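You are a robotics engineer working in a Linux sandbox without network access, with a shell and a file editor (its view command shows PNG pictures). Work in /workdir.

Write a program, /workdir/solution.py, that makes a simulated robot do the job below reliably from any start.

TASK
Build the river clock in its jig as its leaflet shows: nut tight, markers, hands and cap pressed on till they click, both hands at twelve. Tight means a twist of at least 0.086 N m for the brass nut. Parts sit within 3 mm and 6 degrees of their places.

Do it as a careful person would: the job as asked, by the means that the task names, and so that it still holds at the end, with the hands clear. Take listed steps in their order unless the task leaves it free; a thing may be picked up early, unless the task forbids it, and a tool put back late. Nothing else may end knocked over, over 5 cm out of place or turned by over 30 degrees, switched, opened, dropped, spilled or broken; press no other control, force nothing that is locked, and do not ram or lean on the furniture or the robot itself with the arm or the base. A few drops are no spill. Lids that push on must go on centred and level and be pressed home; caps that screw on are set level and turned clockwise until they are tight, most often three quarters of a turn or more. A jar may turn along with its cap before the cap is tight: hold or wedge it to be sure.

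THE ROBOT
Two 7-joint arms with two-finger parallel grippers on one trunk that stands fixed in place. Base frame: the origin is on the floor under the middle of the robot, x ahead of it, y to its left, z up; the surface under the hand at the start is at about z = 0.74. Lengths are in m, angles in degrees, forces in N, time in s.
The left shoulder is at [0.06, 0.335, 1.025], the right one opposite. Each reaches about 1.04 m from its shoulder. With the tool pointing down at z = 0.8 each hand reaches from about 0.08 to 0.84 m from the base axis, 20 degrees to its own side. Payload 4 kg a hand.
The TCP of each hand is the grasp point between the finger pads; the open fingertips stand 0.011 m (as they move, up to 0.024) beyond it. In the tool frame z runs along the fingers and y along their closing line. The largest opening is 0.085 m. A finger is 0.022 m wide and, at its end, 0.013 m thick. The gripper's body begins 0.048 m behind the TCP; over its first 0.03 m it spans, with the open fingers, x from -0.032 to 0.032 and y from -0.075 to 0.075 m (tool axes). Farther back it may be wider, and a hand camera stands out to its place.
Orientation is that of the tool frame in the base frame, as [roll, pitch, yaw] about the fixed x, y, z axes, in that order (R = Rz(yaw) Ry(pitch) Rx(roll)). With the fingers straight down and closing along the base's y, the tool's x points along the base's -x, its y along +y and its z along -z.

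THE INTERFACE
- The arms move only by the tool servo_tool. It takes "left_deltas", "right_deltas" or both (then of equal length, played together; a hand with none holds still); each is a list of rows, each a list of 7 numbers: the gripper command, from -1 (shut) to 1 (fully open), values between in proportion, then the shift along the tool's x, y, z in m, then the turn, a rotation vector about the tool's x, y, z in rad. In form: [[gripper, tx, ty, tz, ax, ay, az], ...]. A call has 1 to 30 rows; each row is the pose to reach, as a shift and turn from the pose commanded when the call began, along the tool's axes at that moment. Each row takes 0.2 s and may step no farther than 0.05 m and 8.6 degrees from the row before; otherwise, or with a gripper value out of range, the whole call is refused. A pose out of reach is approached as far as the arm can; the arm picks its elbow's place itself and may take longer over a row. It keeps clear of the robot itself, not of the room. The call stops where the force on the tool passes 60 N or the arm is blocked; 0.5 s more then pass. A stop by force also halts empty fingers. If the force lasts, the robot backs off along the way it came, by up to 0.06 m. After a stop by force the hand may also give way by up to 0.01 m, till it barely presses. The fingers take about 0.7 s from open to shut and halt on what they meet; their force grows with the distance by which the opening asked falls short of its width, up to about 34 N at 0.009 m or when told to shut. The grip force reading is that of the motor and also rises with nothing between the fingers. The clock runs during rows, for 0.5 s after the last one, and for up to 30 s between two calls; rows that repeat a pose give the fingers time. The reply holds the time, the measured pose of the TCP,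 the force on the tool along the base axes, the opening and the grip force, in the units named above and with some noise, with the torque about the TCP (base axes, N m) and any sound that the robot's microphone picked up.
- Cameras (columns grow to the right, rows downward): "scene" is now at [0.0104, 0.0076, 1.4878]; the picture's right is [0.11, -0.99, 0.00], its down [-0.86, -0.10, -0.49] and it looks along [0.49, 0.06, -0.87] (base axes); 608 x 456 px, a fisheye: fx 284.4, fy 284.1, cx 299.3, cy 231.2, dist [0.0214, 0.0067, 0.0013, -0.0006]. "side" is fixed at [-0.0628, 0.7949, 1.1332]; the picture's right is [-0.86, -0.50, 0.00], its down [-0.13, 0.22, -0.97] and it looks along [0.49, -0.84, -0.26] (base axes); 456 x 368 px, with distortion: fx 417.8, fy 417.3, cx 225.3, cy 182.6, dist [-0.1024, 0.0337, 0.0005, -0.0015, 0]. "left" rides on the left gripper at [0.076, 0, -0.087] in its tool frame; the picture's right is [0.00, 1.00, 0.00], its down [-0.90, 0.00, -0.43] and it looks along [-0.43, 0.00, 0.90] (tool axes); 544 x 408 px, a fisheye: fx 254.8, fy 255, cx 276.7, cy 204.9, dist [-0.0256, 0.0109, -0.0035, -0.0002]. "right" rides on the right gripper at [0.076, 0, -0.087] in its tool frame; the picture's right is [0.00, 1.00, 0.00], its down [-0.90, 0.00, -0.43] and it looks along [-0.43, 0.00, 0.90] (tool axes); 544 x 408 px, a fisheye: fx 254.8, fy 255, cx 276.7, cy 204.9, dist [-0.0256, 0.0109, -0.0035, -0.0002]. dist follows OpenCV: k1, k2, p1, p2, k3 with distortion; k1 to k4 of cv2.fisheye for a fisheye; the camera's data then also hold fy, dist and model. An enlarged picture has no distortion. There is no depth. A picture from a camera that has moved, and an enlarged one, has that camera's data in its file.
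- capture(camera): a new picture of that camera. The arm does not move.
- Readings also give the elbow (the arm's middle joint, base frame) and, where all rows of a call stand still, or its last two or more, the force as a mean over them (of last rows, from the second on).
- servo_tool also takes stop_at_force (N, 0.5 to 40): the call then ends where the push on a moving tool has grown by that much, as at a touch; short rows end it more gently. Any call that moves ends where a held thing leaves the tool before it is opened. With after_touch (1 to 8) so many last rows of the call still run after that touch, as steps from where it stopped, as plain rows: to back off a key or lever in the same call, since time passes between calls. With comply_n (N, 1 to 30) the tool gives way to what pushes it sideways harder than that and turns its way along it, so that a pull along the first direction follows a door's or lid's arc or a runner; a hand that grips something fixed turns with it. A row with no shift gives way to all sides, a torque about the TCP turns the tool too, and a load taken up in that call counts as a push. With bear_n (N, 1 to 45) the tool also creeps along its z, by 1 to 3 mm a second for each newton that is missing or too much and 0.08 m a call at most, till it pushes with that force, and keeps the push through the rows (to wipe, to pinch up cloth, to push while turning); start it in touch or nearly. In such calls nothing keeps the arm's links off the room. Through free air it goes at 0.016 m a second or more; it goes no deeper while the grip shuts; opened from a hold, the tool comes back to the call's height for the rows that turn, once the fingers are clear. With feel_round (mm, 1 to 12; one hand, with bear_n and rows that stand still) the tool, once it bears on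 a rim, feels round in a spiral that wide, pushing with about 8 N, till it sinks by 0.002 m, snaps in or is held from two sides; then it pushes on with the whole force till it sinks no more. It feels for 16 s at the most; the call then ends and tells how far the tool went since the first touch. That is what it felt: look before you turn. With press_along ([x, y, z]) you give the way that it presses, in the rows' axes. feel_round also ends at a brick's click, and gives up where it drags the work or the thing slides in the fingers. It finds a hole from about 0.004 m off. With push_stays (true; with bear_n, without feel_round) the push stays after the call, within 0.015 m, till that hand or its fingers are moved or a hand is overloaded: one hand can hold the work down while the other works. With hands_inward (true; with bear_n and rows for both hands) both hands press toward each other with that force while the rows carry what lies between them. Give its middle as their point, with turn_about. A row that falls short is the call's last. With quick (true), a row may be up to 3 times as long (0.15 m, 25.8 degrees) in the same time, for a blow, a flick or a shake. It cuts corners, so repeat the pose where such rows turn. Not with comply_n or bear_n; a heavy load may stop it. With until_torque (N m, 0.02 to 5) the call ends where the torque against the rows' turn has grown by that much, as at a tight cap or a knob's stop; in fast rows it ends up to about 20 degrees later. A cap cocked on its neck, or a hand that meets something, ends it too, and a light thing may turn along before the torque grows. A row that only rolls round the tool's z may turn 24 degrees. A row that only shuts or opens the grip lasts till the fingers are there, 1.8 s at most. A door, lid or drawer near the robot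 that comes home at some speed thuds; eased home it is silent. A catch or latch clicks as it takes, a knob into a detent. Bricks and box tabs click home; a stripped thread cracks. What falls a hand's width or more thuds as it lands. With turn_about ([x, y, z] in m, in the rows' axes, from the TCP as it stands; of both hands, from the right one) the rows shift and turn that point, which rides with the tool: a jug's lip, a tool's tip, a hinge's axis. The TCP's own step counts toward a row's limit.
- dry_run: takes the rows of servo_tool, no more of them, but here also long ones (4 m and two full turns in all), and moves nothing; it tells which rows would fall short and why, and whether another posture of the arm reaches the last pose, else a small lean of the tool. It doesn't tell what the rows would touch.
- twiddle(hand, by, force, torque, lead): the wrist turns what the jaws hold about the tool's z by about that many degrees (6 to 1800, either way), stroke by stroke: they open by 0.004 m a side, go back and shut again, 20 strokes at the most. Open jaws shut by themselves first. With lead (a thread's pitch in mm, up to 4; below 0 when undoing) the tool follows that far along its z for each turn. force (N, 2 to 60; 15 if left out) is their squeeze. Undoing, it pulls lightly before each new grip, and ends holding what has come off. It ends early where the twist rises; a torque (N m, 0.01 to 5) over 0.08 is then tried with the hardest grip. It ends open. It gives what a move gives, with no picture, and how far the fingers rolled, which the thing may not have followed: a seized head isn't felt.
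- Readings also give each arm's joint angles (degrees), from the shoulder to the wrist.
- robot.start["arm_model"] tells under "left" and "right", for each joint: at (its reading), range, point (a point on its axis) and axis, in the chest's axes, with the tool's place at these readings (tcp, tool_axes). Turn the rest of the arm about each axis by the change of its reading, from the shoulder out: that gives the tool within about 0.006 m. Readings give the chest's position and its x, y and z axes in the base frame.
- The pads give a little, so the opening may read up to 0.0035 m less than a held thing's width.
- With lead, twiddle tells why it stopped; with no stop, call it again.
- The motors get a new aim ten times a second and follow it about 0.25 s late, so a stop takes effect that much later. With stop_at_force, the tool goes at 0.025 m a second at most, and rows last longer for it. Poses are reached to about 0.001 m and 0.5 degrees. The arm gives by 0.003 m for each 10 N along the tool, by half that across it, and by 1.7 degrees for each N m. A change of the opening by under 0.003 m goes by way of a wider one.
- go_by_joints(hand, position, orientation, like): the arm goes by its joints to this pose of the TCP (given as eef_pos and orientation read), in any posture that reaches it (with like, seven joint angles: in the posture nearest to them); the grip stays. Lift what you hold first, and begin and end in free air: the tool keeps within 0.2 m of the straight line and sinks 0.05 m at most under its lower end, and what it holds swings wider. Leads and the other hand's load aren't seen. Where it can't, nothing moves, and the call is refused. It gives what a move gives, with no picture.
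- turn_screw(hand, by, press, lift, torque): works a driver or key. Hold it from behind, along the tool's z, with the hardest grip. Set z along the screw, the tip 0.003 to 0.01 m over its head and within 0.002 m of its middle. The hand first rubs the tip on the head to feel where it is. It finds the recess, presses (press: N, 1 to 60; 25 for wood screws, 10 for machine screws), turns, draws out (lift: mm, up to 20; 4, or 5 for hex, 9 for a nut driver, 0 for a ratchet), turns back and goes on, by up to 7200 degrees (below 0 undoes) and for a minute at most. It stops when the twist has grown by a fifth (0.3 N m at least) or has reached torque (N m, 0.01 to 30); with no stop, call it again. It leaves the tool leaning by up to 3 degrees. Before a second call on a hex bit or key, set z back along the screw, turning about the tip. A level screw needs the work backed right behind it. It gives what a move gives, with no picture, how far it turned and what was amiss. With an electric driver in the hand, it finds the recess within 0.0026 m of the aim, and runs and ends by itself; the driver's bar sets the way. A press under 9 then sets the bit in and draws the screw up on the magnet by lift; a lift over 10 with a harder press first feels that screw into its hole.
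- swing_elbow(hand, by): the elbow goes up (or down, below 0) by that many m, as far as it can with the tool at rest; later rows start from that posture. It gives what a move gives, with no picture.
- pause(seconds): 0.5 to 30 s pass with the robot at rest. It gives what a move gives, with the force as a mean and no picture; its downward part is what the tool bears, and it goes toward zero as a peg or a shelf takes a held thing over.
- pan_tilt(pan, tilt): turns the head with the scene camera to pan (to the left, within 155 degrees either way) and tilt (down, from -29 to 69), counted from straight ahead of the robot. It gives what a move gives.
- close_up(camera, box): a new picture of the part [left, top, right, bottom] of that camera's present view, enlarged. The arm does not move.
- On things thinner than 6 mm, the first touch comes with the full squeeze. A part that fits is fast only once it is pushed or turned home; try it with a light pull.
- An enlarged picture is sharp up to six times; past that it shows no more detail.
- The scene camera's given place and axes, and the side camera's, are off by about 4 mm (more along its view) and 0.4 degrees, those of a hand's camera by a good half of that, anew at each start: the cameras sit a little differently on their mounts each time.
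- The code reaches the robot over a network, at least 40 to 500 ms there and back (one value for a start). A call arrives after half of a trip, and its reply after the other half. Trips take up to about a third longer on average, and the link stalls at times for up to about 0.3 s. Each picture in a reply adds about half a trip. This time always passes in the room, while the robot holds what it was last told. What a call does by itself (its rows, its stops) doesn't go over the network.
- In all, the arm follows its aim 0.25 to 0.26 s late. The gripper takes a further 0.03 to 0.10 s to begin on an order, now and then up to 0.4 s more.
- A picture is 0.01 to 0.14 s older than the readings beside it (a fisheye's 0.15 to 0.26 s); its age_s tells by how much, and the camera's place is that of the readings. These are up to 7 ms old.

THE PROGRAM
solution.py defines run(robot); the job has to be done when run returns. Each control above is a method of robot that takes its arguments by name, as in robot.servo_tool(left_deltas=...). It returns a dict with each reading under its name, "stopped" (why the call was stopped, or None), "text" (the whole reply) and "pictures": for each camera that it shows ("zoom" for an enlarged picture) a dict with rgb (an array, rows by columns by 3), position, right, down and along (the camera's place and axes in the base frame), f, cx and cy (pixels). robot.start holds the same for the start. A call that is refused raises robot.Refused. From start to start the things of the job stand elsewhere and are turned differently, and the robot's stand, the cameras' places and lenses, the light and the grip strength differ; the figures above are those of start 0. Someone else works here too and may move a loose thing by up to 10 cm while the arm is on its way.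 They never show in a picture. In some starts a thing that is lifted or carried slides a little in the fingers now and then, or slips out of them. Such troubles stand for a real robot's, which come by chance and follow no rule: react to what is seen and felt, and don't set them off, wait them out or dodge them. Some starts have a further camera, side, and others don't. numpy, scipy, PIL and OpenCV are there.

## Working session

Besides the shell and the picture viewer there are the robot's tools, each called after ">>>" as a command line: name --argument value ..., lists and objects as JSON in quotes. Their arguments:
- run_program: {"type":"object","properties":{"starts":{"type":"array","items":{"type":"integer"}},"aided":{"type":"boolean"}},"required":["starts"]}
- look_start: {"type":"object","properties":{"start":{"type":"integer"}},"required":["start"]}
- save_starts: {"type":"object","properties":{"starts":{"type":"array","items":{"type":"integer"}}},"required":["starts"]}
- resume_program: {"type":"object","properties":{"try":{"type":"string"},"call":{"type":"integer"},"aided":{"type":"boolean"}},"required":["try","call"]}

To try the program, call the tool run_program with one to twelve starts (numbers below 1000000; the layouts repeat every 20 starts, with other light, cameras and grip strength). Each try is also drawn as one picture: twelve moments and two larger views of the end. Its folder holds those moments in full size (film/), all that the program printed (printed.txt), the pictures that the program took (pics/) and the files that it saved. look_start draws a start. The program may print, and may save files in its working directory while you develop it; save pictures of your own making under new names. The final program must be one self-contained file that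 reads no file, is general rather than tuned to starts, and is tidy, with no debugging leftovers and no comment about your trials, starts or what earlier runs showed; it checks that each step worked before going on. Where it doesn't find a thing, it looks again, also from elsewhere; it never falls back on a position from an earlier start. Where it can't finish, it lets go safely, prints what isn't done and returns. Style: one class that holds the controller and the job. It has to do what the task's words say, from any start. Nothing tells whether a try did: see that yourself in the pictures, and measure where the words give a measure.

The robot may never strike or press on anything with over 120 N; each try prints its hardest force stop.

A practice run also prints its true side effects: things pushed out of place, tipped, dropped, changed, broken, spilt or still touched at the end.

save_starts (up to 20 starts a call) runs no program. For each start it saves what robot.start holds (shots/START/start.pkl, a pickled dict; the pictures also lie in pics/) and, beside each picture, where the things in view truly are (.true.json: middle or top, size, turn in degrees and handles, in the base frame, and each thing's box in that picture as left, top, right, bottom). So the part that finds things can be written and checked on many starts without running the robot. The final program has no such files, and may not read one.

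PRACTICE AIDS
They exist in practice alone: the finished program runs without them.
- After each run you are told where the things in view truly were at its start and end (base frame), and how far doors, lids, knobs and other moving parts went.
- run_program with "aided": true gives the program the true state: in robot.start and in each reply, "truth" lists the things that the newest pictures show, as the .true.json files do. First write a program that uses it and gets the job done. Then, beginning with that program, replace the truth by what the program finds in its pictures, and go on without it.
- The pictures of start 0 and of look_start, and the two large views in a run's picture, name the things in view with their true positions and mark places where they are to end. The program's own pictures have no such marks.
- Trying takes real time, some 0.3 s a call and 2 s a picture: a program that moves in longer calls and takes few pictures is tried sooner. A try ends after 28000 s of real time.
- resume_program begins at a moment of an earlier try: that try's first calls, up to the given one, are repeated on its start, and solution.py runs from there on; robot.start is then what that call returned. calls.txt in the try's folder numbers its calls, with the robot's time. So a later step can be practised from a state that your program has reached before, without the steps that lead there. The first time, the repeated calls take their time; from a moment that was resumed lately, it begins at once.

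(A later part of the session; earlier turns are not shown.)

```bash
cd /workdir; for s in 42 48; do awk '/ steel washer after/,/ nut after/' runs/050_start$s/trace.txt | grep "DROP\|TUMBLED\|!!\|PLAN\|grip<take\|pinch\|descend\|FIT" | grep -v "TUMBLED.*score -\?0.[0-4]" | cut -c1-150 | head -64; echo; done
```

```text
    FIT#41 see<grasp score 0.59 at [498.7 -176.2 756.0] yaw 120.0 d [1.2 4.8 0.0] 0.0
201 t401.2 settle<descend r [498.9 -176.2 775.0] 179.9,-0.1,119.9 F[-0.1 -0.6 0.2] op34.7
202 t402.4 grip<take r [499.0 -176.1 775.0] 179.9,-0.1,119.9 F[-0.6 -0.3 0.6] op22.8
    DROP at [474.2 0.8 884.0]
!!  steel washer RuntimeError('forced drop')
    FIT#42 see<see_seated score 0.09 at [463.2 63.9 826.0] yaw 90.0 d [-1.4 -6.5 0.0] 0.0
    TUMBLED#5 STEEL ev 118 score 0.77 guess [472.6 -14.9 832.0] at [475.8 -11.5 828.3] yaw 82 tilt 12 roll 0
    PLAN cost 3 yaw 172 lean -0 later -0 tips [475.8 -11.5 826.0] plain True thin True ground 0.826
    FIT#43 see<grasp score 0.56 at [476.2 -12.0 826.0] yaw 172.0 d [0.5 -0.3 0.0] 0.0
225 t442.2 settle<descend r [476.4 -11.8 849.0] 180.0,-0.2,171.9 F[-0.4 -0.9 0.3] op33.7 stopped in row 6 (right hand): touch
228 t448.7 bear<pinch r [474.2 -10.2 850.6] 179.6,-10.1,172.1 F[-0.1 -0.8 7.4] op33.7
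230 t450.3 shift<pinch r [474.2 -10.3 850.7] 179.8,-10.0,172.0 F[-2.0 -1.6 4.8] op33.7
231 t451.5 grip<take r [474.7 -9.5 853.1] 179.5,-9.9,172.1 F[-1.0 0.7 8.1] op20.4
232 t453.5 grip<take r [474.9 -11.0 853.1] 179.5,-9.9,172.1 F[-0.4 0.7 1.5] op33.6
!!  steel washer RuntimeError('the fingers missed it')
    TUMBLED#6 STEEL ev 164 score 0.88 guess [475.8 -11.5 828.3] at [476.6 -7.6 826.9] yaw 4 tilt -6 roll 0
    PLAN cost 0 yaw 94 lean -0 later 0 tips [476.6 -7.6 826.0] plain True thin True ground 0.826
    FIT#44 see<grasp score 0.53 at [476.4 -7.2 826.0] yaw 94.0 d [-0.3 0.5 0.0] 0.0
242 t472.2 settle<descend r [477.8 -7.6 849.5] 180.0,0.2,93.8 F[1.1 -0.1 0.9] op34.8 stopped in row 6 (right hand): touch
245 t478.7 bear<pinch r [475.9 -4.5 850.4] 179.8,-10.0,93.9 F[-1.3 -0.6 7.8] op34.6
247 t480.3 shift<pinch r [475.8 -4.3 850.7] 179.8,-10.1,93.9 F[-1.2 0.1 5.9] op34.3
248 t485.9 grip<take r [475.9 -4.5 851.6] 179.8,-9.9,93.9 F[-0.5 -1.8 8.2] op14.4
249 t487.8 grip<take r [476.2 -4.3 854.1] 179.8,-10.0,93.9 F[-0.4 -0.1 0.6] op33.4
!!  steel washer RuntimeError('the fingers missed it')
!!  steel washer RuntimeError("it isn't to be seen")
    FIT#45 see<see_seated score 0.09 at [465.7 71.0 826.0] yaw 90.0 d [1.0 0.7 0.0] 0.0
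    TUMBLED#21 STEEL ev 167 score 0.86 guess [473.7 -9.3 832.0] at [477.4 -6.5 826.8] yaw 127 tilt 6 roll 0
    PLAN cost 2 yaw 37 lean -0 later -0 tips [477.4 -6.5 826.0] plain True thin True ground 0.826
    FIT#46 see<grasp score 0.55 at [476.5 -6.0 826.0] yaw 37.0 d [-0.9 0.6 0.0] 0.0
331 t659.7 settle<descend r [476.2 -6.1 848.8] 180.1,0.1,37.1 F[-0.3 -1.0 0.4] op33.3 stopped in row 6 (right hand): touch
334 t666.2 bear<pinch r [479.3 -5.1 849.6] 180.1,-10.1,37.0 F[-1.6 -1.1 7.9] op33.3
336 t667.8 shift<pinch r [479.3 -5.2 849.6] 180.1,-10.1,37.0 F[-1.1 -2.5 9.2] op34.0
337 t669.0 grip<take r [479.2 -3.5 849.7] 180.2,-10.2,37.0 F[-2.6 -0.5 8.6] op16.5
338 t671.0 grip<take r [479.0 -3.5 853.6] 180.1,-10.1,37.0 F[-0.6 -0.4 -0.5] op34.0
!!  steel washer RuntimeError('the fingers missed it')
    TUMBLED#22 STEEL ev 142 score 0.69 guess [477.4 -6.5 826.8] at [479.5 -5.9 828.1] yaw 37 tilt 12 roll 0
    PLAN cost 1 yaw 127 lean -0 later -0 tips [479.5 -5.9 826.0] plain True thin True ground 0.826
    FIT#47 see<grasp score 0.53 at [479.7 -6.9 826.0] yaw 127.0 d [0.4 -0.8 0.0] 0.0
348 t690.5 settle<descend r [479.5 -6.4 848.4] 180.0,0.2,127.0 F[-0.1 -0.2 0.4] op33.8 stopped in row 6 (right hand): touch
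351 t696.9 bear<pinch r [479.2 -3.6 850.9] 179.5,-9.9,127.2 F[-1.6 0.1 8.6] op34.3
353 t698.6 shift<pinch r [478.4 -3.0 850.2] 179.8,-10.1,127.1 F[-0.4 -0.7 5.6] op34.0
354 t700.1 grip<take r [479.2 -4.9 852.1] 179.9,-9.8,127.1 F[-1.5 -1.3 6.9] op20.8
!!  steel washer RuntimeError('the right arm: stopped in row 4 (right hand): the held thing left the tool; the commanded pose is now the measured one'
    DROP at [464.6 70.4 892.4]
!!  steel washer RuntimeError('forced drop')
    FIT#48 see<see_seated score 0.10 at [464.8 64.2 826.0] yaw 90.0 d [0.2 -6.2 0.0] 0.0
    TUMBLED#23 STEEL ev 168 score 0.83 guess [477.3 -9.3 832.0] at [480.6 -5.2 828.4] yaw 90 tilt 12 roll 0
    PLAN cost 3 yaw 180 lean -0 later -0 tips [480.6 -5.2 826.0] plain True thin True ground 0.826
    FIT#49 see<grasp score 0.56 at [480.6 -6.5 826.0] yaw 180.0 d [0.1 -1.0 0.0] 0.0
377 t742.5 settle<descend r [479.9 -5.7 848.4] 180.1,-0.2,-179.9 F[-0.1 -0.2 0.3] op34.1 stopped in row 6 (right hand): touch
380 t749.0 bear<pinch r [477.6 -6.1 849.5] 179.6,-9.9,-179.9 F[-2.2 -0.6 8.5] op34.5
382 t750.6 shift<pinch r [477.8 -6.3 849.8] 179.7,-9.9,180.0 F[-2.1 -0.6 7.4] op34.2
383 t751.6 grip<take r [479.6 -3.6 853.8] 179.7,-9.7,-179.9 F[-0.7 1.7 8.8] op21.0
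!!  steel washer RuntimeError('the right arm: stopped in row 3 (right hand): the held thing left the tool; the commanded pose is now the measured one'
    DROP at [468.8 46.4 915.0]
!!  steel washer RuntimeError('forced drop')

    FIT#35 see<grasp score 0.61 at [568.5 -114.8 756.0] yaw 120.0 d [3.5 0.2 0.0] 0.0
109 t218.7 settle<descend r [566.8 -114.3 775.9] 180.0,0.0,120.1 F[0.1 0.4 0.6] op34.2
111 t221.5 settle<descend r [566.4 -113.4 775.0] 180.0,0.0,120.1 F[1.2 0.6 -0.3] op34.2
113 t224.3 settle<descend r [568.9 -115.5 776.5] 179.9,0.0,120.1 F[0.3 -0.3 -0.5] op34.2
115 t227.1 settle<descend r [567.7 -115.9 775.8] 179.9,0.0,120.1 F[-0.4 0.1 0.3] op34.2
116 t228.4 grip<take r [567.7 -115.9 775.9] 179.9,0.0,120.1 F[0.7 -0.3 -0.5] op22.5
    DROP at [534.2 -53.4 847.9]
!!  steel washer RuntimeError('forced drop')
    FIT#36 see<see_seated score 0.11 at [465.3 63.9 826.0] yaw 90.0 d [-0.3 -5.9 0.0] 0.0
    TUMBLED#0 STEEL ev 122 score 0.85 guess [530.6 -52.1 747.0] at [535.7 -52.4 743.2] yaw 0 tilt 0 roll 0
    PLAN cost 0 yaw 105 lean -0 later 0 tips [535.7 -52.4 740.0] plain True thin True ground 0.740
    FIT#37 see<grasp score 0.56 at [535.5 -52.1 740.0] yaw 105.0 d [-0.3 0.3 0.0] 0.0
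139 t267.9 settle<descend r [535.7 -51.6 762.4] 180.0,0.1,105.2 F[-0.2 0.5 0.7] op33.8 stopped in row 6 (right hand): touch
142 t274.6 bear<pinch r [534.1 -49.4 764.7] 180.0,-10.0,104.8 F[-2.6 -2.6 8.0] op34.2
144 t276.4 shift<pinch r [534.1 -49.5 764.7] 180.0,-10.1,104.8 F[-1.0 -0.4 6.1] op33.8
145 t277.5 grip<take r [536.2 -49.1 765.9] 180.0,-10.0,104.8 F[-2.0 -0.2 7.6] op21.3
    DROP at [526.1 -34.2 890.9]
!!  steel washer RuntimeError('forced drop')
    FIT#38 see<see_seated score 0.08 at [465.8 69.3 826.0] yaw 90.0 d [0.3 -0.6 0.0] 0.0
    TUMBLED#1 STEEL ev 181 score 0.92 guess [525.6 -50.6 747.0] at [531.0 -50.8 741.6] yaw 4 tilt -6 roll 0
    PLAN cost 2 yaw 109 lean -0 later 2 tips [531.0 -50.8 740.0] plain True thin True ground 0.740
    FIT#39 see<grasp score 0.56 at [531.4 -51.0 740.0] yaw 109.0 d [0.3 -0.2 0.0] 0.0
167 t318.5 settle<descend r [531.2 -50.0 764.1] 180.0,-0.1,109.1 F[-0.4 -0.4 0.6] op34.0 stopped in row 6 (right hand): touch
170 t325.2 bear<pinch r [529.9 -47.5 765.2] 180.1,-9.8,108.9 F[-2.1 -0.9 6.6] op34.1
172 t327.1 shift<pinch r [530.6 -48.5 764.7] 180.1,-9.9,108.9 F[-1.2 -1.1 4.8] op34.0
173 t332.8 grip<take r [530.9 -47.2 767.1] 179.6,-9.8,109.0 F[-1.1 -0.8 7.9] op16.6
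174 t334.2 grip<take r [530.8 -47.3 767.2] 179.6,-9.8,109.0 F[-1.3 1.1 -0.7] op34.2
!!  steel washer RuntimeError('the fingers missed it')
    TUMBLED#2 STEEL ev 204 score 0.89 guess [531.0 -50.8 741.6] at [532.4 -49.7 743.9] yaw -4 tilt 6 roll 0
    PLAN cost 9 yaw 131 lean -0 later -4 tips [532.4 -49.7 740.0] plain True thin True ground 0.740
    FIT#40 see<grasp score 0.50 at [531.9 -49.3 740.0] yaw 131.0 d [-0.4 0.4 0.0] 0.0
184 t358.3 settle<descend r [531.3 -49.0 763.0] 179.9,-0.1,130.8 F[0.0 -0.1 0.9] op34.5 stopped in row 6 (right hand): touch
187 t365.0 bear<pinch r [530.7 -45.8 764.1] 180.0,-9.7,130.9 F[-2.2 -1.5 8.4] op34.5
189 t366.8 shift<pinch r [531.8 -48.1 764.8] 180.0,-9.9,130.9 F[-2.8 -1.5 7.0] op34.5
190 t368.4 grip<take r [533.0 -47.3 766.8] 180.1,-9.5,130.6 F[0.5 0.2 1.4] op16.6 stopped in row 1 (right hand): the held thing left the tool;  the me
191 t369.7 grip<take r [532.9 -47.4 766.6] 180.2,-9.5,130.6 F[0.4 0.0 -0.3] op16.6
192 t370.7 grip<take r [532.9 -47.4 766.6] 180.2,-9.5,130.6 F[0.0 0.8 -0.3] op34.4
!!  steel washer RuntimeError('the fingers missed it')
    TUMBLED#3 STEEL ev 182 score 0.88 guess [532.4 -49.7 743.9] at [532.7 -49.3 741.7] yaw 0 tilt 6 roll 0
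    PLAN cost 3 yaw 120 lean -0 later -3 tips [532.7 -49.3 740.0] plain True thin True ground 0.740
    FIT#41 see<grasp score 0.48 at [533.9 -50.1 740.0] yaw 120.0 d [1.3 -0.8 0.0] 0.0
202 t392.1 settle<descend r [534.0 -49.8 762.3] 180.1,0.1,119.7 F[-0.2 -0.6 1.1] op34.3 stopped in row 6 (right hand): touch
205 t398.8 bear<pinch r [532.9 -47.2 764.7] 180.0,-9.6,119.9 F[-0.7 -0.7 7.7] op35.3
207 t400.6 shift<pinch r [532.5 -48.4 764.7] 180.1,-9.6,119.9 F[-1.3 -0.6 6.8] op34.5
208 t401.9 grip<take r [533.8 -47.7 766.9] 180.0,-9.7,119.9 F[-1.9 -1.1 11.2] op16.2
209 t403.9 grip<take r [533.5 -48.1 767.3] 180.0,-9.9,119.9 F[0.0 -0.4 -0.3] op34.2
!!  steel washer RuntimeError('the fingers missed it')
    TUMBLED#4 STEEL ev 147 score 0.86 guess [532.7 -49.3 741.7] at [533.7 -48.2 740.9] yaw 4 tilt 0 roll 0
    PLAN cost 41 yaw 94 lean -0 later 0 tips [534.2 -55.2 740.0] plain False thin True ground 0.740
220 t435.1 bear<pinch r [534.7 -56.3 763.7] 180.0,0.0,94.0 F[-3.2 -2.0 8.8] op34.1
222 t436.9 shift<pinch r [534.9 -55.2 763.5] 180.0,0.0,94.0 F[1.2 -0.6 4.8] op34.1
223 t438.2 grip<take r [534.5 -54.5 766.3] 179.7,-0.2,94.0 F[-2.9 -1.2 9.2] op17.0
224 t439.7 grip<take r [534.4 -54.8 766.4] 179.7,-0.2,93.9 F[0.5 -0.1 -0.4] op34.1
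!!  steel washer RuntimeError('the fingers missed it')
    TUMBLED#5 STEEL ev 183 score 0.88 guess [533.7 -48.2 740.9] at [536.0 -47.4 743.2] yaw 0 tilt 0 roll 0
    PLAN cost 41 yaw 105 lean 10 later 10 tips [534.1 -40.3 741.9] plain False thin True ground 0.740
237 t477.2 bear<pinch r [535.6 -45.7 764.3] 180.0,-10.0,104.9 F[-0.1 -1.2 8.0] op33.9
239 t479.0 shift<pinch r [535.1 -43.3 764.2] 180.0,-10.0,104.9 F[-2.0 -1.7 5.3] op33.9
240 t480.3 grip<take r [535.5 -42.2 766.3] 179.7,-9.9,104.9 F[0.0 -1.5 9.2] op16.3
241 t481.8 grip<take r [535.4 -42.0 766.2] 179.8,-9.8,104.9 F[-0.1 0.1 0.5] op34.6
!!  steel washer RuntimeError('the fingers missed it')
    TUMBLED#6 STEEL ev 141 score 0.90 guess [536.0 -47.4 743.2] at [538.0 -46.9 742.1] yaw -4 tilt -6 roll 0
    PLAN cost 33 yaw 146 lean -0 later 5 tips [538.0 -46.9 740.0] plain True thin True ground 0.740
    FIT#42 see<grasp score 0.60 at [537.6 -47.4 740.0] yaw 146.0 d [-0.6 -0.5 0.0] 0.0
```

```bash
cd /workdir; ls; ls dev; wc dev/clock.py; sed -n 1,420p dev/clock.py
```

```text
__pycache__
dev
pics
runs
shots
solution.py
start0
trace.txt
an3.py
an5.py
arm_model.pkl
ba0.py
base.py
bias.py
cases.py
clock.py
clock_v1.py
clock_v2.py
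clock_v3.py
clock_v4.py
clock_v5.py
clock_v6.py
e1.py
e10.py
e11.py
e12.py
e13.py
e14.py
e15.py
e2.py
e3.py
e4.py
e5.py
e6.py
e7.py
e8.py
e9.py
ed.py
feat.py
kin.py
meas.py
mk.py
mont.py
mstat.py
ov.py
s.py
st.py
tr.sh
tv.py
vis.py
wrap.py
 1835 10704 88402 dev/clock.py
"""Build the river clock in its jig, step by step as its leaflet shows.

The left hand sets the movement and the dial, the right hand all the small parts. Things are
first spotted in a top view of the bench, then measured by fitting their outlines to close-ups
of a hand camera, and at last set home by touch. A part that slips out of the fingers is found
by what has changed in the pictures, stood up again and then set like any other.

Lengths are in m and angles in degrees. The pose of a thing is [x, y, z, yaw]; the yaw of the
jig and of the dial points to twelve o'clock. The yaw of a tool is that of its x axis.
"""

import itertools
from contextlib import suppress
from functools import partial
from types import SimpleNamespace

import cv2
import numpy as np
from scipy import ndimage, signal
from scipy.optimize import linear_sum_assignment
from scipy.spatial.transform import Rotation

MM = 0.001
UP = np.array([0.0, 0.0, 1.0])
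TRIES = 12

# The robot.
FULL_OPENING = 0.085
CAMERA_PLACE = np.array([0.076, 0.0, -0.087])
CAMERA_TURN = Rotation.from_euler("zy", [90, -25.5], degrees=True)
INWARD = {"left": -90, "right": 90}
PARKING = {"left": (0.4, 0.52, 1.04), "right": (0.45, -0.27, 1.04)}
ELBOW_UP = [10, 15, 0, 95, 0, 70, 90]
SHOULDER, UPPER_ARM, FOREARM, WRIST = np.array([0.06, -0.335, 1.025]), 0.421, 0.314, 0.31
ELBOW_BOUND = -0.33
LEAN_YAW, LEAST_LEAN, MOST_LEAN, EDGE_ROLL = 124, -20, 66, 38

# Heights of the bench and of what stands on it.
BENCH = 0.74
BOARD = BENCH + 8 * MM
HOLDER = BENCH + 14 * MM
TRAY = BENCH + 16 * MM
POCKET = BENCH + 49 * MM
RISER = BENCH + 50 * MM
POSTS = BENCH + 68 * MM
FACE = BENCH + 86 * MM
THREAD_TOP = BENCH + 95 * MM
SHAFT_TIP = BENCH + 113 * MM
CRUISE = BENCH + 175 * MM

# Sizes of the large parts.
CASE_WIDTH, CASE_HEIGHT, BUSH_WIDTH = 56 * MM, 16 * MM, 8 * MM
DIAL_RADIUS, DIAL_THICKNESS, HOUR_RADIUS = 90 * MM, 18 * MM, 63 * MM
BLADE_THICKNESS, JIG_BERTH = 3 * MM, 0.135
CLASP_GAP, CLASP_LEAN, CLASP_FORCE = 35 * MM, 22, 12
PIN_ROOM = 1.5 * MM
NUT_TORQUE, NUT_LEAD = 0.13, 1.0
PRESS_FORCE, PINCH_LEAN = 17, 10

# The least score of an outline that counts as found; the cosine of a tilt that counts as upright.
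FOUND = 0.25
STANDS = 0.94


def small_part(looks, tilts, blade=(), **millimetres):
    """Describe a small part. Its origin lies under its head or hub, on its axis.

    looks: its length, width (mm), brightness and redness in a top view of its tray
    tilts: those at which it may come to rest after a fall
    blade: half width, shoulder and tip of a clock hand (mm)
    radius, wall, bore: the shape of its head or hub; top: its height with chamfer or dome
    socket: radius of the hole in its underside
    stem, shank: length and radius of a marker's stem
    seat: height of its origin over the bench once it is home
    bite: height of the gripping fingertips over its origin
    entry: how near to its seat it must be to have found its hole or shaft
    """
    sizes = {"bore": 0, "socket": millimetres.get("bore", 0), "stem": 0, "shank": 0,
             "top": millimetres["wall"], **millimetres}
    part = SimpleNamespace(looks=np.array(looks), tilts=tilts, blade=np.array(blade) * MM,
                           **{name: size * MM for name, size in sizes.items()})
    part.seat += BENCH
    part.thin = part.wall < 4 * MM
    part.middle = np.array([part.blade[2] - part.radius if blade else 0, 0,
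                            part.top - part.stem]) / 2
    return part


RING, PEG, BLADE, DOME = range(0, 91, 18), range(0, 181, 18), range(-30, 31, 15), (0, 90, 162)
RUBBER = small_part((27, 26, -0.5, 0.13), RING, radius=14, wall=3, bore=4.25,
                    seat=65, bite=-6, entry=12)
STEEL = small_part((23.5, 23, 0.6, 0.2), RING, radius=11.5, wall=2, bore=4.25,
                   seat=86, bite=-5, entry=7)
NUT = small_part((21, 19, 0.3, 1.3), RING, radius=9.4, wall=6, bore=4.25,
                 seat=88, bite=-2.5, entry=9)
BRASS = small_part((17.5, 16.5, 0.45, 1.15), PEG, radius=8, wall=5.5, top=7, stem=10, shank=4.6,
                   seat=86, bite=0.8, entry=6.8)
MAPLE = small_part((14.5, 13, 0.75, 0.53), PEG, radius=6, wall=5.5, top=7, stem=10, shank=3.3,
                   seat=86, bite=0.8, entry=6.8)
HOUR = small_part((45, 16, 0.9, 0.2), BLADE, (5.3, 29, 37.8), radius=6.7, wall=6.5, bore=2.8,
                  seat=95.3, bite=1, entry=4)
MINUTE = small_part((58, 16, 0.9, 0.2), BLADE, (3.9, 43, 51.5), radius=6.7, wall=6.5, bore=2.0,
                    seat=102.2, bite=1, entry=4)
CAP = small_part((14.5, 13, 0.45, 1.1), DOME, radius=6.3, wall=6.3, top=8, socket=1.3,
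                 seat=108.3, bite=0.8, entry=3)


def without(parts, part):
    """A list of parts with one less of a kind."""
    index = [kind is part for kind in parts].index(True)
    return parts[:index] + parts[index + 1:]


# --- Geometry ------------------------------------------------------------------------------------

def tool(yaw, lean=0, roll=0):
    """The orientation of a tool whose fingers point down, and by a lean toward its camera."""
    return Rotation.from_euler("xyz", [180 + roll, -lean, yaw], degrees=True)


def yaw_of(turn):
    return turn.as_euler("xyz", degrees=True)[2]


def lean_of(turn):
    return -turn.as_euler("xyz", degrees=True)[1]


def yawed(angle):
    return Rotation.from_euler("z", angle, degrees=True)


def tumbled(yaw, tilt, roll):
    """The orientation of a part whose top is tilted toward its yaw."""
    return Rotation.from_euler("ZYX", [yaw, tilt, roll], degrees=True)


def toward(angle):
    return yawed(angle).apply([1.0, 0.0, 0.0])


def bearing(vector):
    return float(np.degrees(np.arctan2(vector[1], vector[0])))


def wrap(angle, period=360):
    return (angle + period / 2) % period - period / 2


def unit(vector):
    return vector / np.linalg.norm(vector)


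def at(point, z):
    """The point at another height."""
    return np.array([point[0], point[1], z])


def apart(a, b):
    """The level distance between two points."""
    return float(np.hypot(a[0] - b[0], a[1] - b[1]))


def outside(point, low, high):
    """The level distance of a point from the rectangle between two corners."""
    return apart(point, np.clip(point[:2], low, high))


def through(eye, point, z):
    """Where the line of sight from an eye through a point reaches a height."""
    return eye + (point - eye) * (z - eye[2]) / (point[..., 2:] - eye[2])


def fingertip(opening):
    """How far the fingertips stand beyond the TCP at an opening."""
    return np.sqrt(0.057 ** 2 - (opening / 2 - 0.0055) ** 2) - 0.0324


def line(hand, corners, step):
    """Evenly spaced tool poses along some others; the wrist turns the way that it has room for."""
    middle, poses = np.array([180, 0, INWARD[hand] / 2]), []
    for (start, first), (end, last) in zip(corners, corners[1:]):
        a, b = (middle + wrap(turn.as_euler("xyz", degrees=True) - middle) for turn in (first, last))
        count = int(max(np.linalg.norm(end - start) / step, np.linalg.norm(b - a) / 7)) + 1
        poses += [(start + (end - start) * share,
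                   Rotation.from_euler("xyz", a + (b - a) * share, degrees=True))
                  for share in np.arange(1, count + 1) / count]
    return poses


def strain(place, turn):
    """How hard a pose is for the right arm: too far, too near, or with an awkward wrist."""
    fingers = turn.apply(UP)
    span = place - WRIST * fingers - SHOULDER
    length, way = np.linalg.norm(span), unit(span)
    along = min((length ** 2 + UPPER_ARM ** 2 - FOREARM ** 2) / (2 * length), UPPER_ARM)
    elbow = along * way + np.sqrt(UPPER_ARM ** 2 - along ** 2) * unit(UP - way[2] * way)
    bend = np.degrees(np.arccos(unit(span - elbow) @ fingers))
    lean = np.degrees(np.arccos(min(1, -fingers[2])))
    return (max(0, length - 0.71, 0.28 - length) / MM + max(0, bend - 108, min(lean, 42 - bend))
            + max(0, ELBOW_BOUND - 0.01 - SHOULDER[1] - elbow[1]) / MM)


def block(centre, top, radius=0, half=(0, 0), yaw=0, bottom=0):
    """An obstacle: an upright box, widened all round by a radius."""
    return SimpleNamespace(centre=np.array(centre[:2]), top=top, bottom=bottom, radius=radius,
                           half=np.array(half), axes=yawed(yaw).as_matrix()[:2, :2])


# The leaflet stands behind the jig, and the bench ends on the right.
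KEEP_OUT = [block((0.84, 0.2), BENCH + 0.25, half=(0.2, 0.3)),
            block((0.5, -0.7), BENCH + 0.8, half=(0.6, 0.23))]


def part_block(part, pose):
    return block(pose[:3] + part.middle[0] * toward(pose[3]), pose[2] + part.top, part.radius,
                 (part.middle[0], 0), pose[3])


def beside(obstacle, points):
    """The level distance of points from an obstacle, below 0 inside it."""
    out = np.abs((points[..., :2] - obstacle.centre) @ obstacle.axes) - obstacle.half
    return np.linalg.norm(out.clip(0), axis=-1) + out.max(-1).clip(None, 0) - obstacle.radius


def overlap(obstacles, points, margin=0):
    """How deep points lie in the obstacles, with a margin at their sides."""
    z = points[..., 2]
    return np.max([np.min([margin - beside(one, points), one.top - z, z - one.bottom], 0)
                   for one in obstacles], 0).clip(0)


def gripper_hull(gap):
    """Points of the gripper and its camera in tool axes, from the middle between the fingertips."""
    inner = gap / 2 / MM
    sections = [(0, 11, inner, inner + 10), (7, 11, inner, inner + 13), (16, 11, inner, inner + 13),
                (30, 12, inner, inner + 20), (50, 20, 0, inner + 38), (72, 34, 0, 70),
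                (100, 40, 0, 70), (140, 48, 0, 60), (200, 50, 0, 50), (270, 55, 0, 55)]
    points = [(x, side * y, -back) for back, deep, near, far in sections for side in (-1, 1)
              for x in np.linspace(-deep, deep, 6 if near else 3) for y in np.linspace(near, far, 4)]
    points += itertools.product((70, 100), (-30, 0, 30), (-90, -130, -180))
    return np.array(points) * MM


# --- Outlines: rows of a point and the direction of the edge there, in a thing's own frame -------

def arc(radius, z, centre=(0, 0), first=0, last=360, count=40):
    angle = np.radians(first + (last - first) * (np.arange(count) + 0.5) / count)
    cos, sin, zero = np.cos(angle), np.sin(angle), np.zeros(count)
    points = np.stack([centre[0] + radius * cos, centre[1] + radius * sin, z + zero], 1)
    return np.stack([points, np.stack([-sin, cos, zero], 1)], 1)


def chain(corners, count=8):
    corners = np.array(corners, float)
    share = (np.arange(count)[:, None] + 0.5) / count
    return np.concatenate([
        np.stack([a + (b - a) * share, np.tile(unit(b - a), (count, 1))], 1)
        for a, b in zip(corners, corners[1:])])


def frame(near, far, side, z):
    return chain([(near, -side, z), (far, -side, z), (far, side, z), (near, side, z),
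                  (near, -side, z)], 12)


def jig_outline():
    posts = [arc(7 * MM, 67 * MM, (49.5 * MM * x, 49.5 * MM * y), count=10)
             for x in (-1, 1) for y in (-1, 1)]
    rims = [frame(-half, half, half, 54 * MM) for half in (28.7 * MM, 37.8 * MM)]
    return np.concatenate([frame(-99.5 * MM, 80.5 * MM, 85 * MM, 16 * MM), *rims, *posts])


def case_outline(eye):
    """The movement's black case against its ground, as seen from eye."""
    half, chamfer, sides = CASE_WIDTH / 2, 1.5 * MM, []
    for angle in (0, 90, 180, 270):
        z = chamfer if eye @ toward(angle) > half else CASE_HEIGHT - chamfer
        sides.append(chain(yawed(angle).apply([(half, -0.9 * half, z), (half, 0.9 * half, z)]), 16))
    return np.concatenate(sides)


def hole_radius(hour):
    return 3.65 * MM if hour % 3 else 5 * MM


def marker(hour):
    return MAPLE if hour % 3 else BRASS


def dial_outline(marked=False):
    """The round part of the dial's rim, and its holes or the markers in them."""
    edges = [arc(DIAL_RADIUS, 0, first=-150, last=150, count=90)]
    for hour in range(12):
        radius, z = (marker(hour).radius, 3 * MM) if marked else (hole_radius(hour), 0)
        edges.append(arc(radius, z, HOUR_RADIUS * toward(-30 * hour), count=8))
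    return np.concatenate(edges)


def blade_outline(part, z):
    half, shoulder, tip = part.blade
    corners = [(part.radius, half), (shoulder, half), (tip, 0), (shoulder, -half),
               (part.radius, -half)]
    return chain([(*corner, z) for corner in corners])


def part_outline(part, eye):
    """An upright small part as seen from eye."""
    if part.blade.size:
        edges = [arc(part.radius, part.wall, count=24), blade_outline(part, BLADE_THICKNESS)]
    else:
        near = bearing(eye)
        edges = [arc(part.radius, part.wall, first=near + 90, last=near + 270, count=24),
                 arc(part.radius, 0, first=near - 90, last=near + 90, count=16)]
    if part.bore:
        edges.append(arc(part.bore, part.wall, count=16))
    return np.concatenate(edges)


def solids(part):
    """Points that span each convex piece of a small part, about its middle."""
    profiles = [[(part.radius, 0), (part.radius, part.wall),
                 (part.radius + part.wall - part.top, part.top)]]
    if part.stem:
        profiles.append([(part.shank, 0), (part.shank, MM - part.stem),
                         (part.shank - MM, -part.stem)])
    pieces = [np.concatenate([arc(*ring, count=24) for ring in rings]) for rings in profiles]
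    if part.blade.size:
        pieces.append(np.concatenate([blade_outline(part, z) for z in (0, BLADE_THICKNESS)]))
    return [piece[:, 0] - part.middle for piece in pieces]


def finger_outline(opening):
    """The pads' ends in the tool frame."""
    inner, z, half = opening / 2 - 0.4 * MM, fingertip(opening) - 2.5 * MM, 11 * MM
    outer = inner + 7.5 * MM
    return np.concatenate([
        chain([(half, side * outer, z - 5 * MM), (half, side * outer, z), (half, side * inner, z),
               (-half, side * inner, z), (-half, side * inner, z - 18 * MM)])
        for side in (-1, 1)])


# --- Pictures ------------------------------------------------------------------------------------

def project(view, points):
    """The pixels of points in a close-up."""
    ray = (points - view.origin) @ view.axes
    return (view.centre + view.f * ray[..., :2] / np.maximum(ray[..., 2:], MM)).astype("f4")


def placed(outline, poses):
    """Both ends of every small piece of an outline, for every pose."""
    x, y, z = np.moveaxis(np.stack([outline[:, 0], outline[:, 0] + outline[:, 1] * MM], 1), -1, 0)
    yaw = np.radians(poses[:, 3, None, None])
    cos, sin = np.cos(yaw), np.sin(yaw)
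    turned = np.stack([cos * x - sin * y, sin * x + cos * y, z + 0 * yaw], -1)
    return turned + poses[:, None, None, :3]


def edge_tensor(view, blur):
    """The squares of a picture's gradients, at a blur in pixels."""
    blur = max(1.2, blur)
    soft = cv2.GaussianBlur(np.log(view.rgb.astype("f4") + 12), (0, 0), blur)
    du, dv = (cv2.Sobel(soft, -1, *order, scale=blur / 8) for order in ((1, 0), (0, 1)))
    return np.dstack([(du * du).mean(2), (du * dv).mean(2), (dv * dv).mean(2)])


def edge_scores(view, tensor, outline, poses):
    """How well the picture's edges run along the outline, for every pose."""
    ends = project(view, placed(outline, poses))
    way = ends[:, :, 1] - ends[:, :, 0]
    u, v = np.moveaxis(way / (np.linalg.norm(way, axis=-1, keepdims=True) + 1e-9), -1, 0)
    sample = cv2.remap(tensor, np.ascontiguousarray(ends[:, :, 0]), None, cv2.INTER_LINEAR)
    uu, uv, vv = np.moveaxis(sample, -1, 0)
    along = uu * u * u + 2 * uv * u * v + vv * v * v
    across, along = np.sqrt(np.abs(uu + vv - along)), np.sqrt(np.abs(along))
    return (across / (across + 0.06) - along / (along + 0.06)).mean(1)


def fit(view, outline, guess, spans, step):
    """The pose within spans of a guess at which an outline fits a view best, and its score."""
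    best, spans = np.array(guess, float), np.array(spans, float)
    pixels = view.f / ((best[:3] + outline[:, 0].mean(0) - view.origin) @ view.axes[:, 2])
    scale = np.array([1, 1, 1, np.degrees(1 / np.hypot(*outline[:, 0, :2].T).max())])
    while True:
        tensor = edge_tensor(view, 0.7 * step * pixels)
        counts = np.ceil(spans / (step * scale) - 1e-6).astype(int)
        grid = np.array(list(itertools.product(*(range(-n, n + 1) for n in counts))))
        poses = best + grid * step * scale
        batches = np.array_split(poses, len(poses) * len(outline) // 100000 + 1)
        scores = np.concatenate([edge_scores(view, tensor, outline, batch) for batch in batches])
        best = poses[scores.argmax()]
        if step * pixels < 0.5 or step < 0.1 * MM:
            return best, float(scores.max())
        spans, step = (spans > 0) * scale * step, step / 2


def fit_solid(view, outline_from, guess, spans, step):
    """Like fit, for an outline that depends on where in the thing's frame it is seen from."""
    def outline(pose):
        return outline_from(yawed(-pose[3]).apply(view.origin - pose[:3]))

    rough, _ = fit(view, outline(np.array(guess)), guess, spans, step)
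    finer = np.where(np.array(spans) > 0, [step, step, step, 3], 0)
    return fit(view, outline(rough), rough, finer, step / 2)


def colour_bins(rgb):
    """The brightness and hues of pixels, as indices into a palette."""
    red, green, blue = np.moveaxis(np.log(rgb + 12.0), -1, 0)
    bins = [(green - 2.4) * 8, (red - green + 1) * 24, (blue - green + 2.4) * 14]
    return tuple(one.astype(int).clip(0, 47) for one in bins)


def palette(rgb):
    """How common each colour is among some pixels."""
    counts = np.zeros((48, 48, 48))
    np.add.at(counts, colour_bins(rgb), 1)
    return ndimage.gaussian_filter(counts / counts.sum(), (2, 0.8, 1))
```

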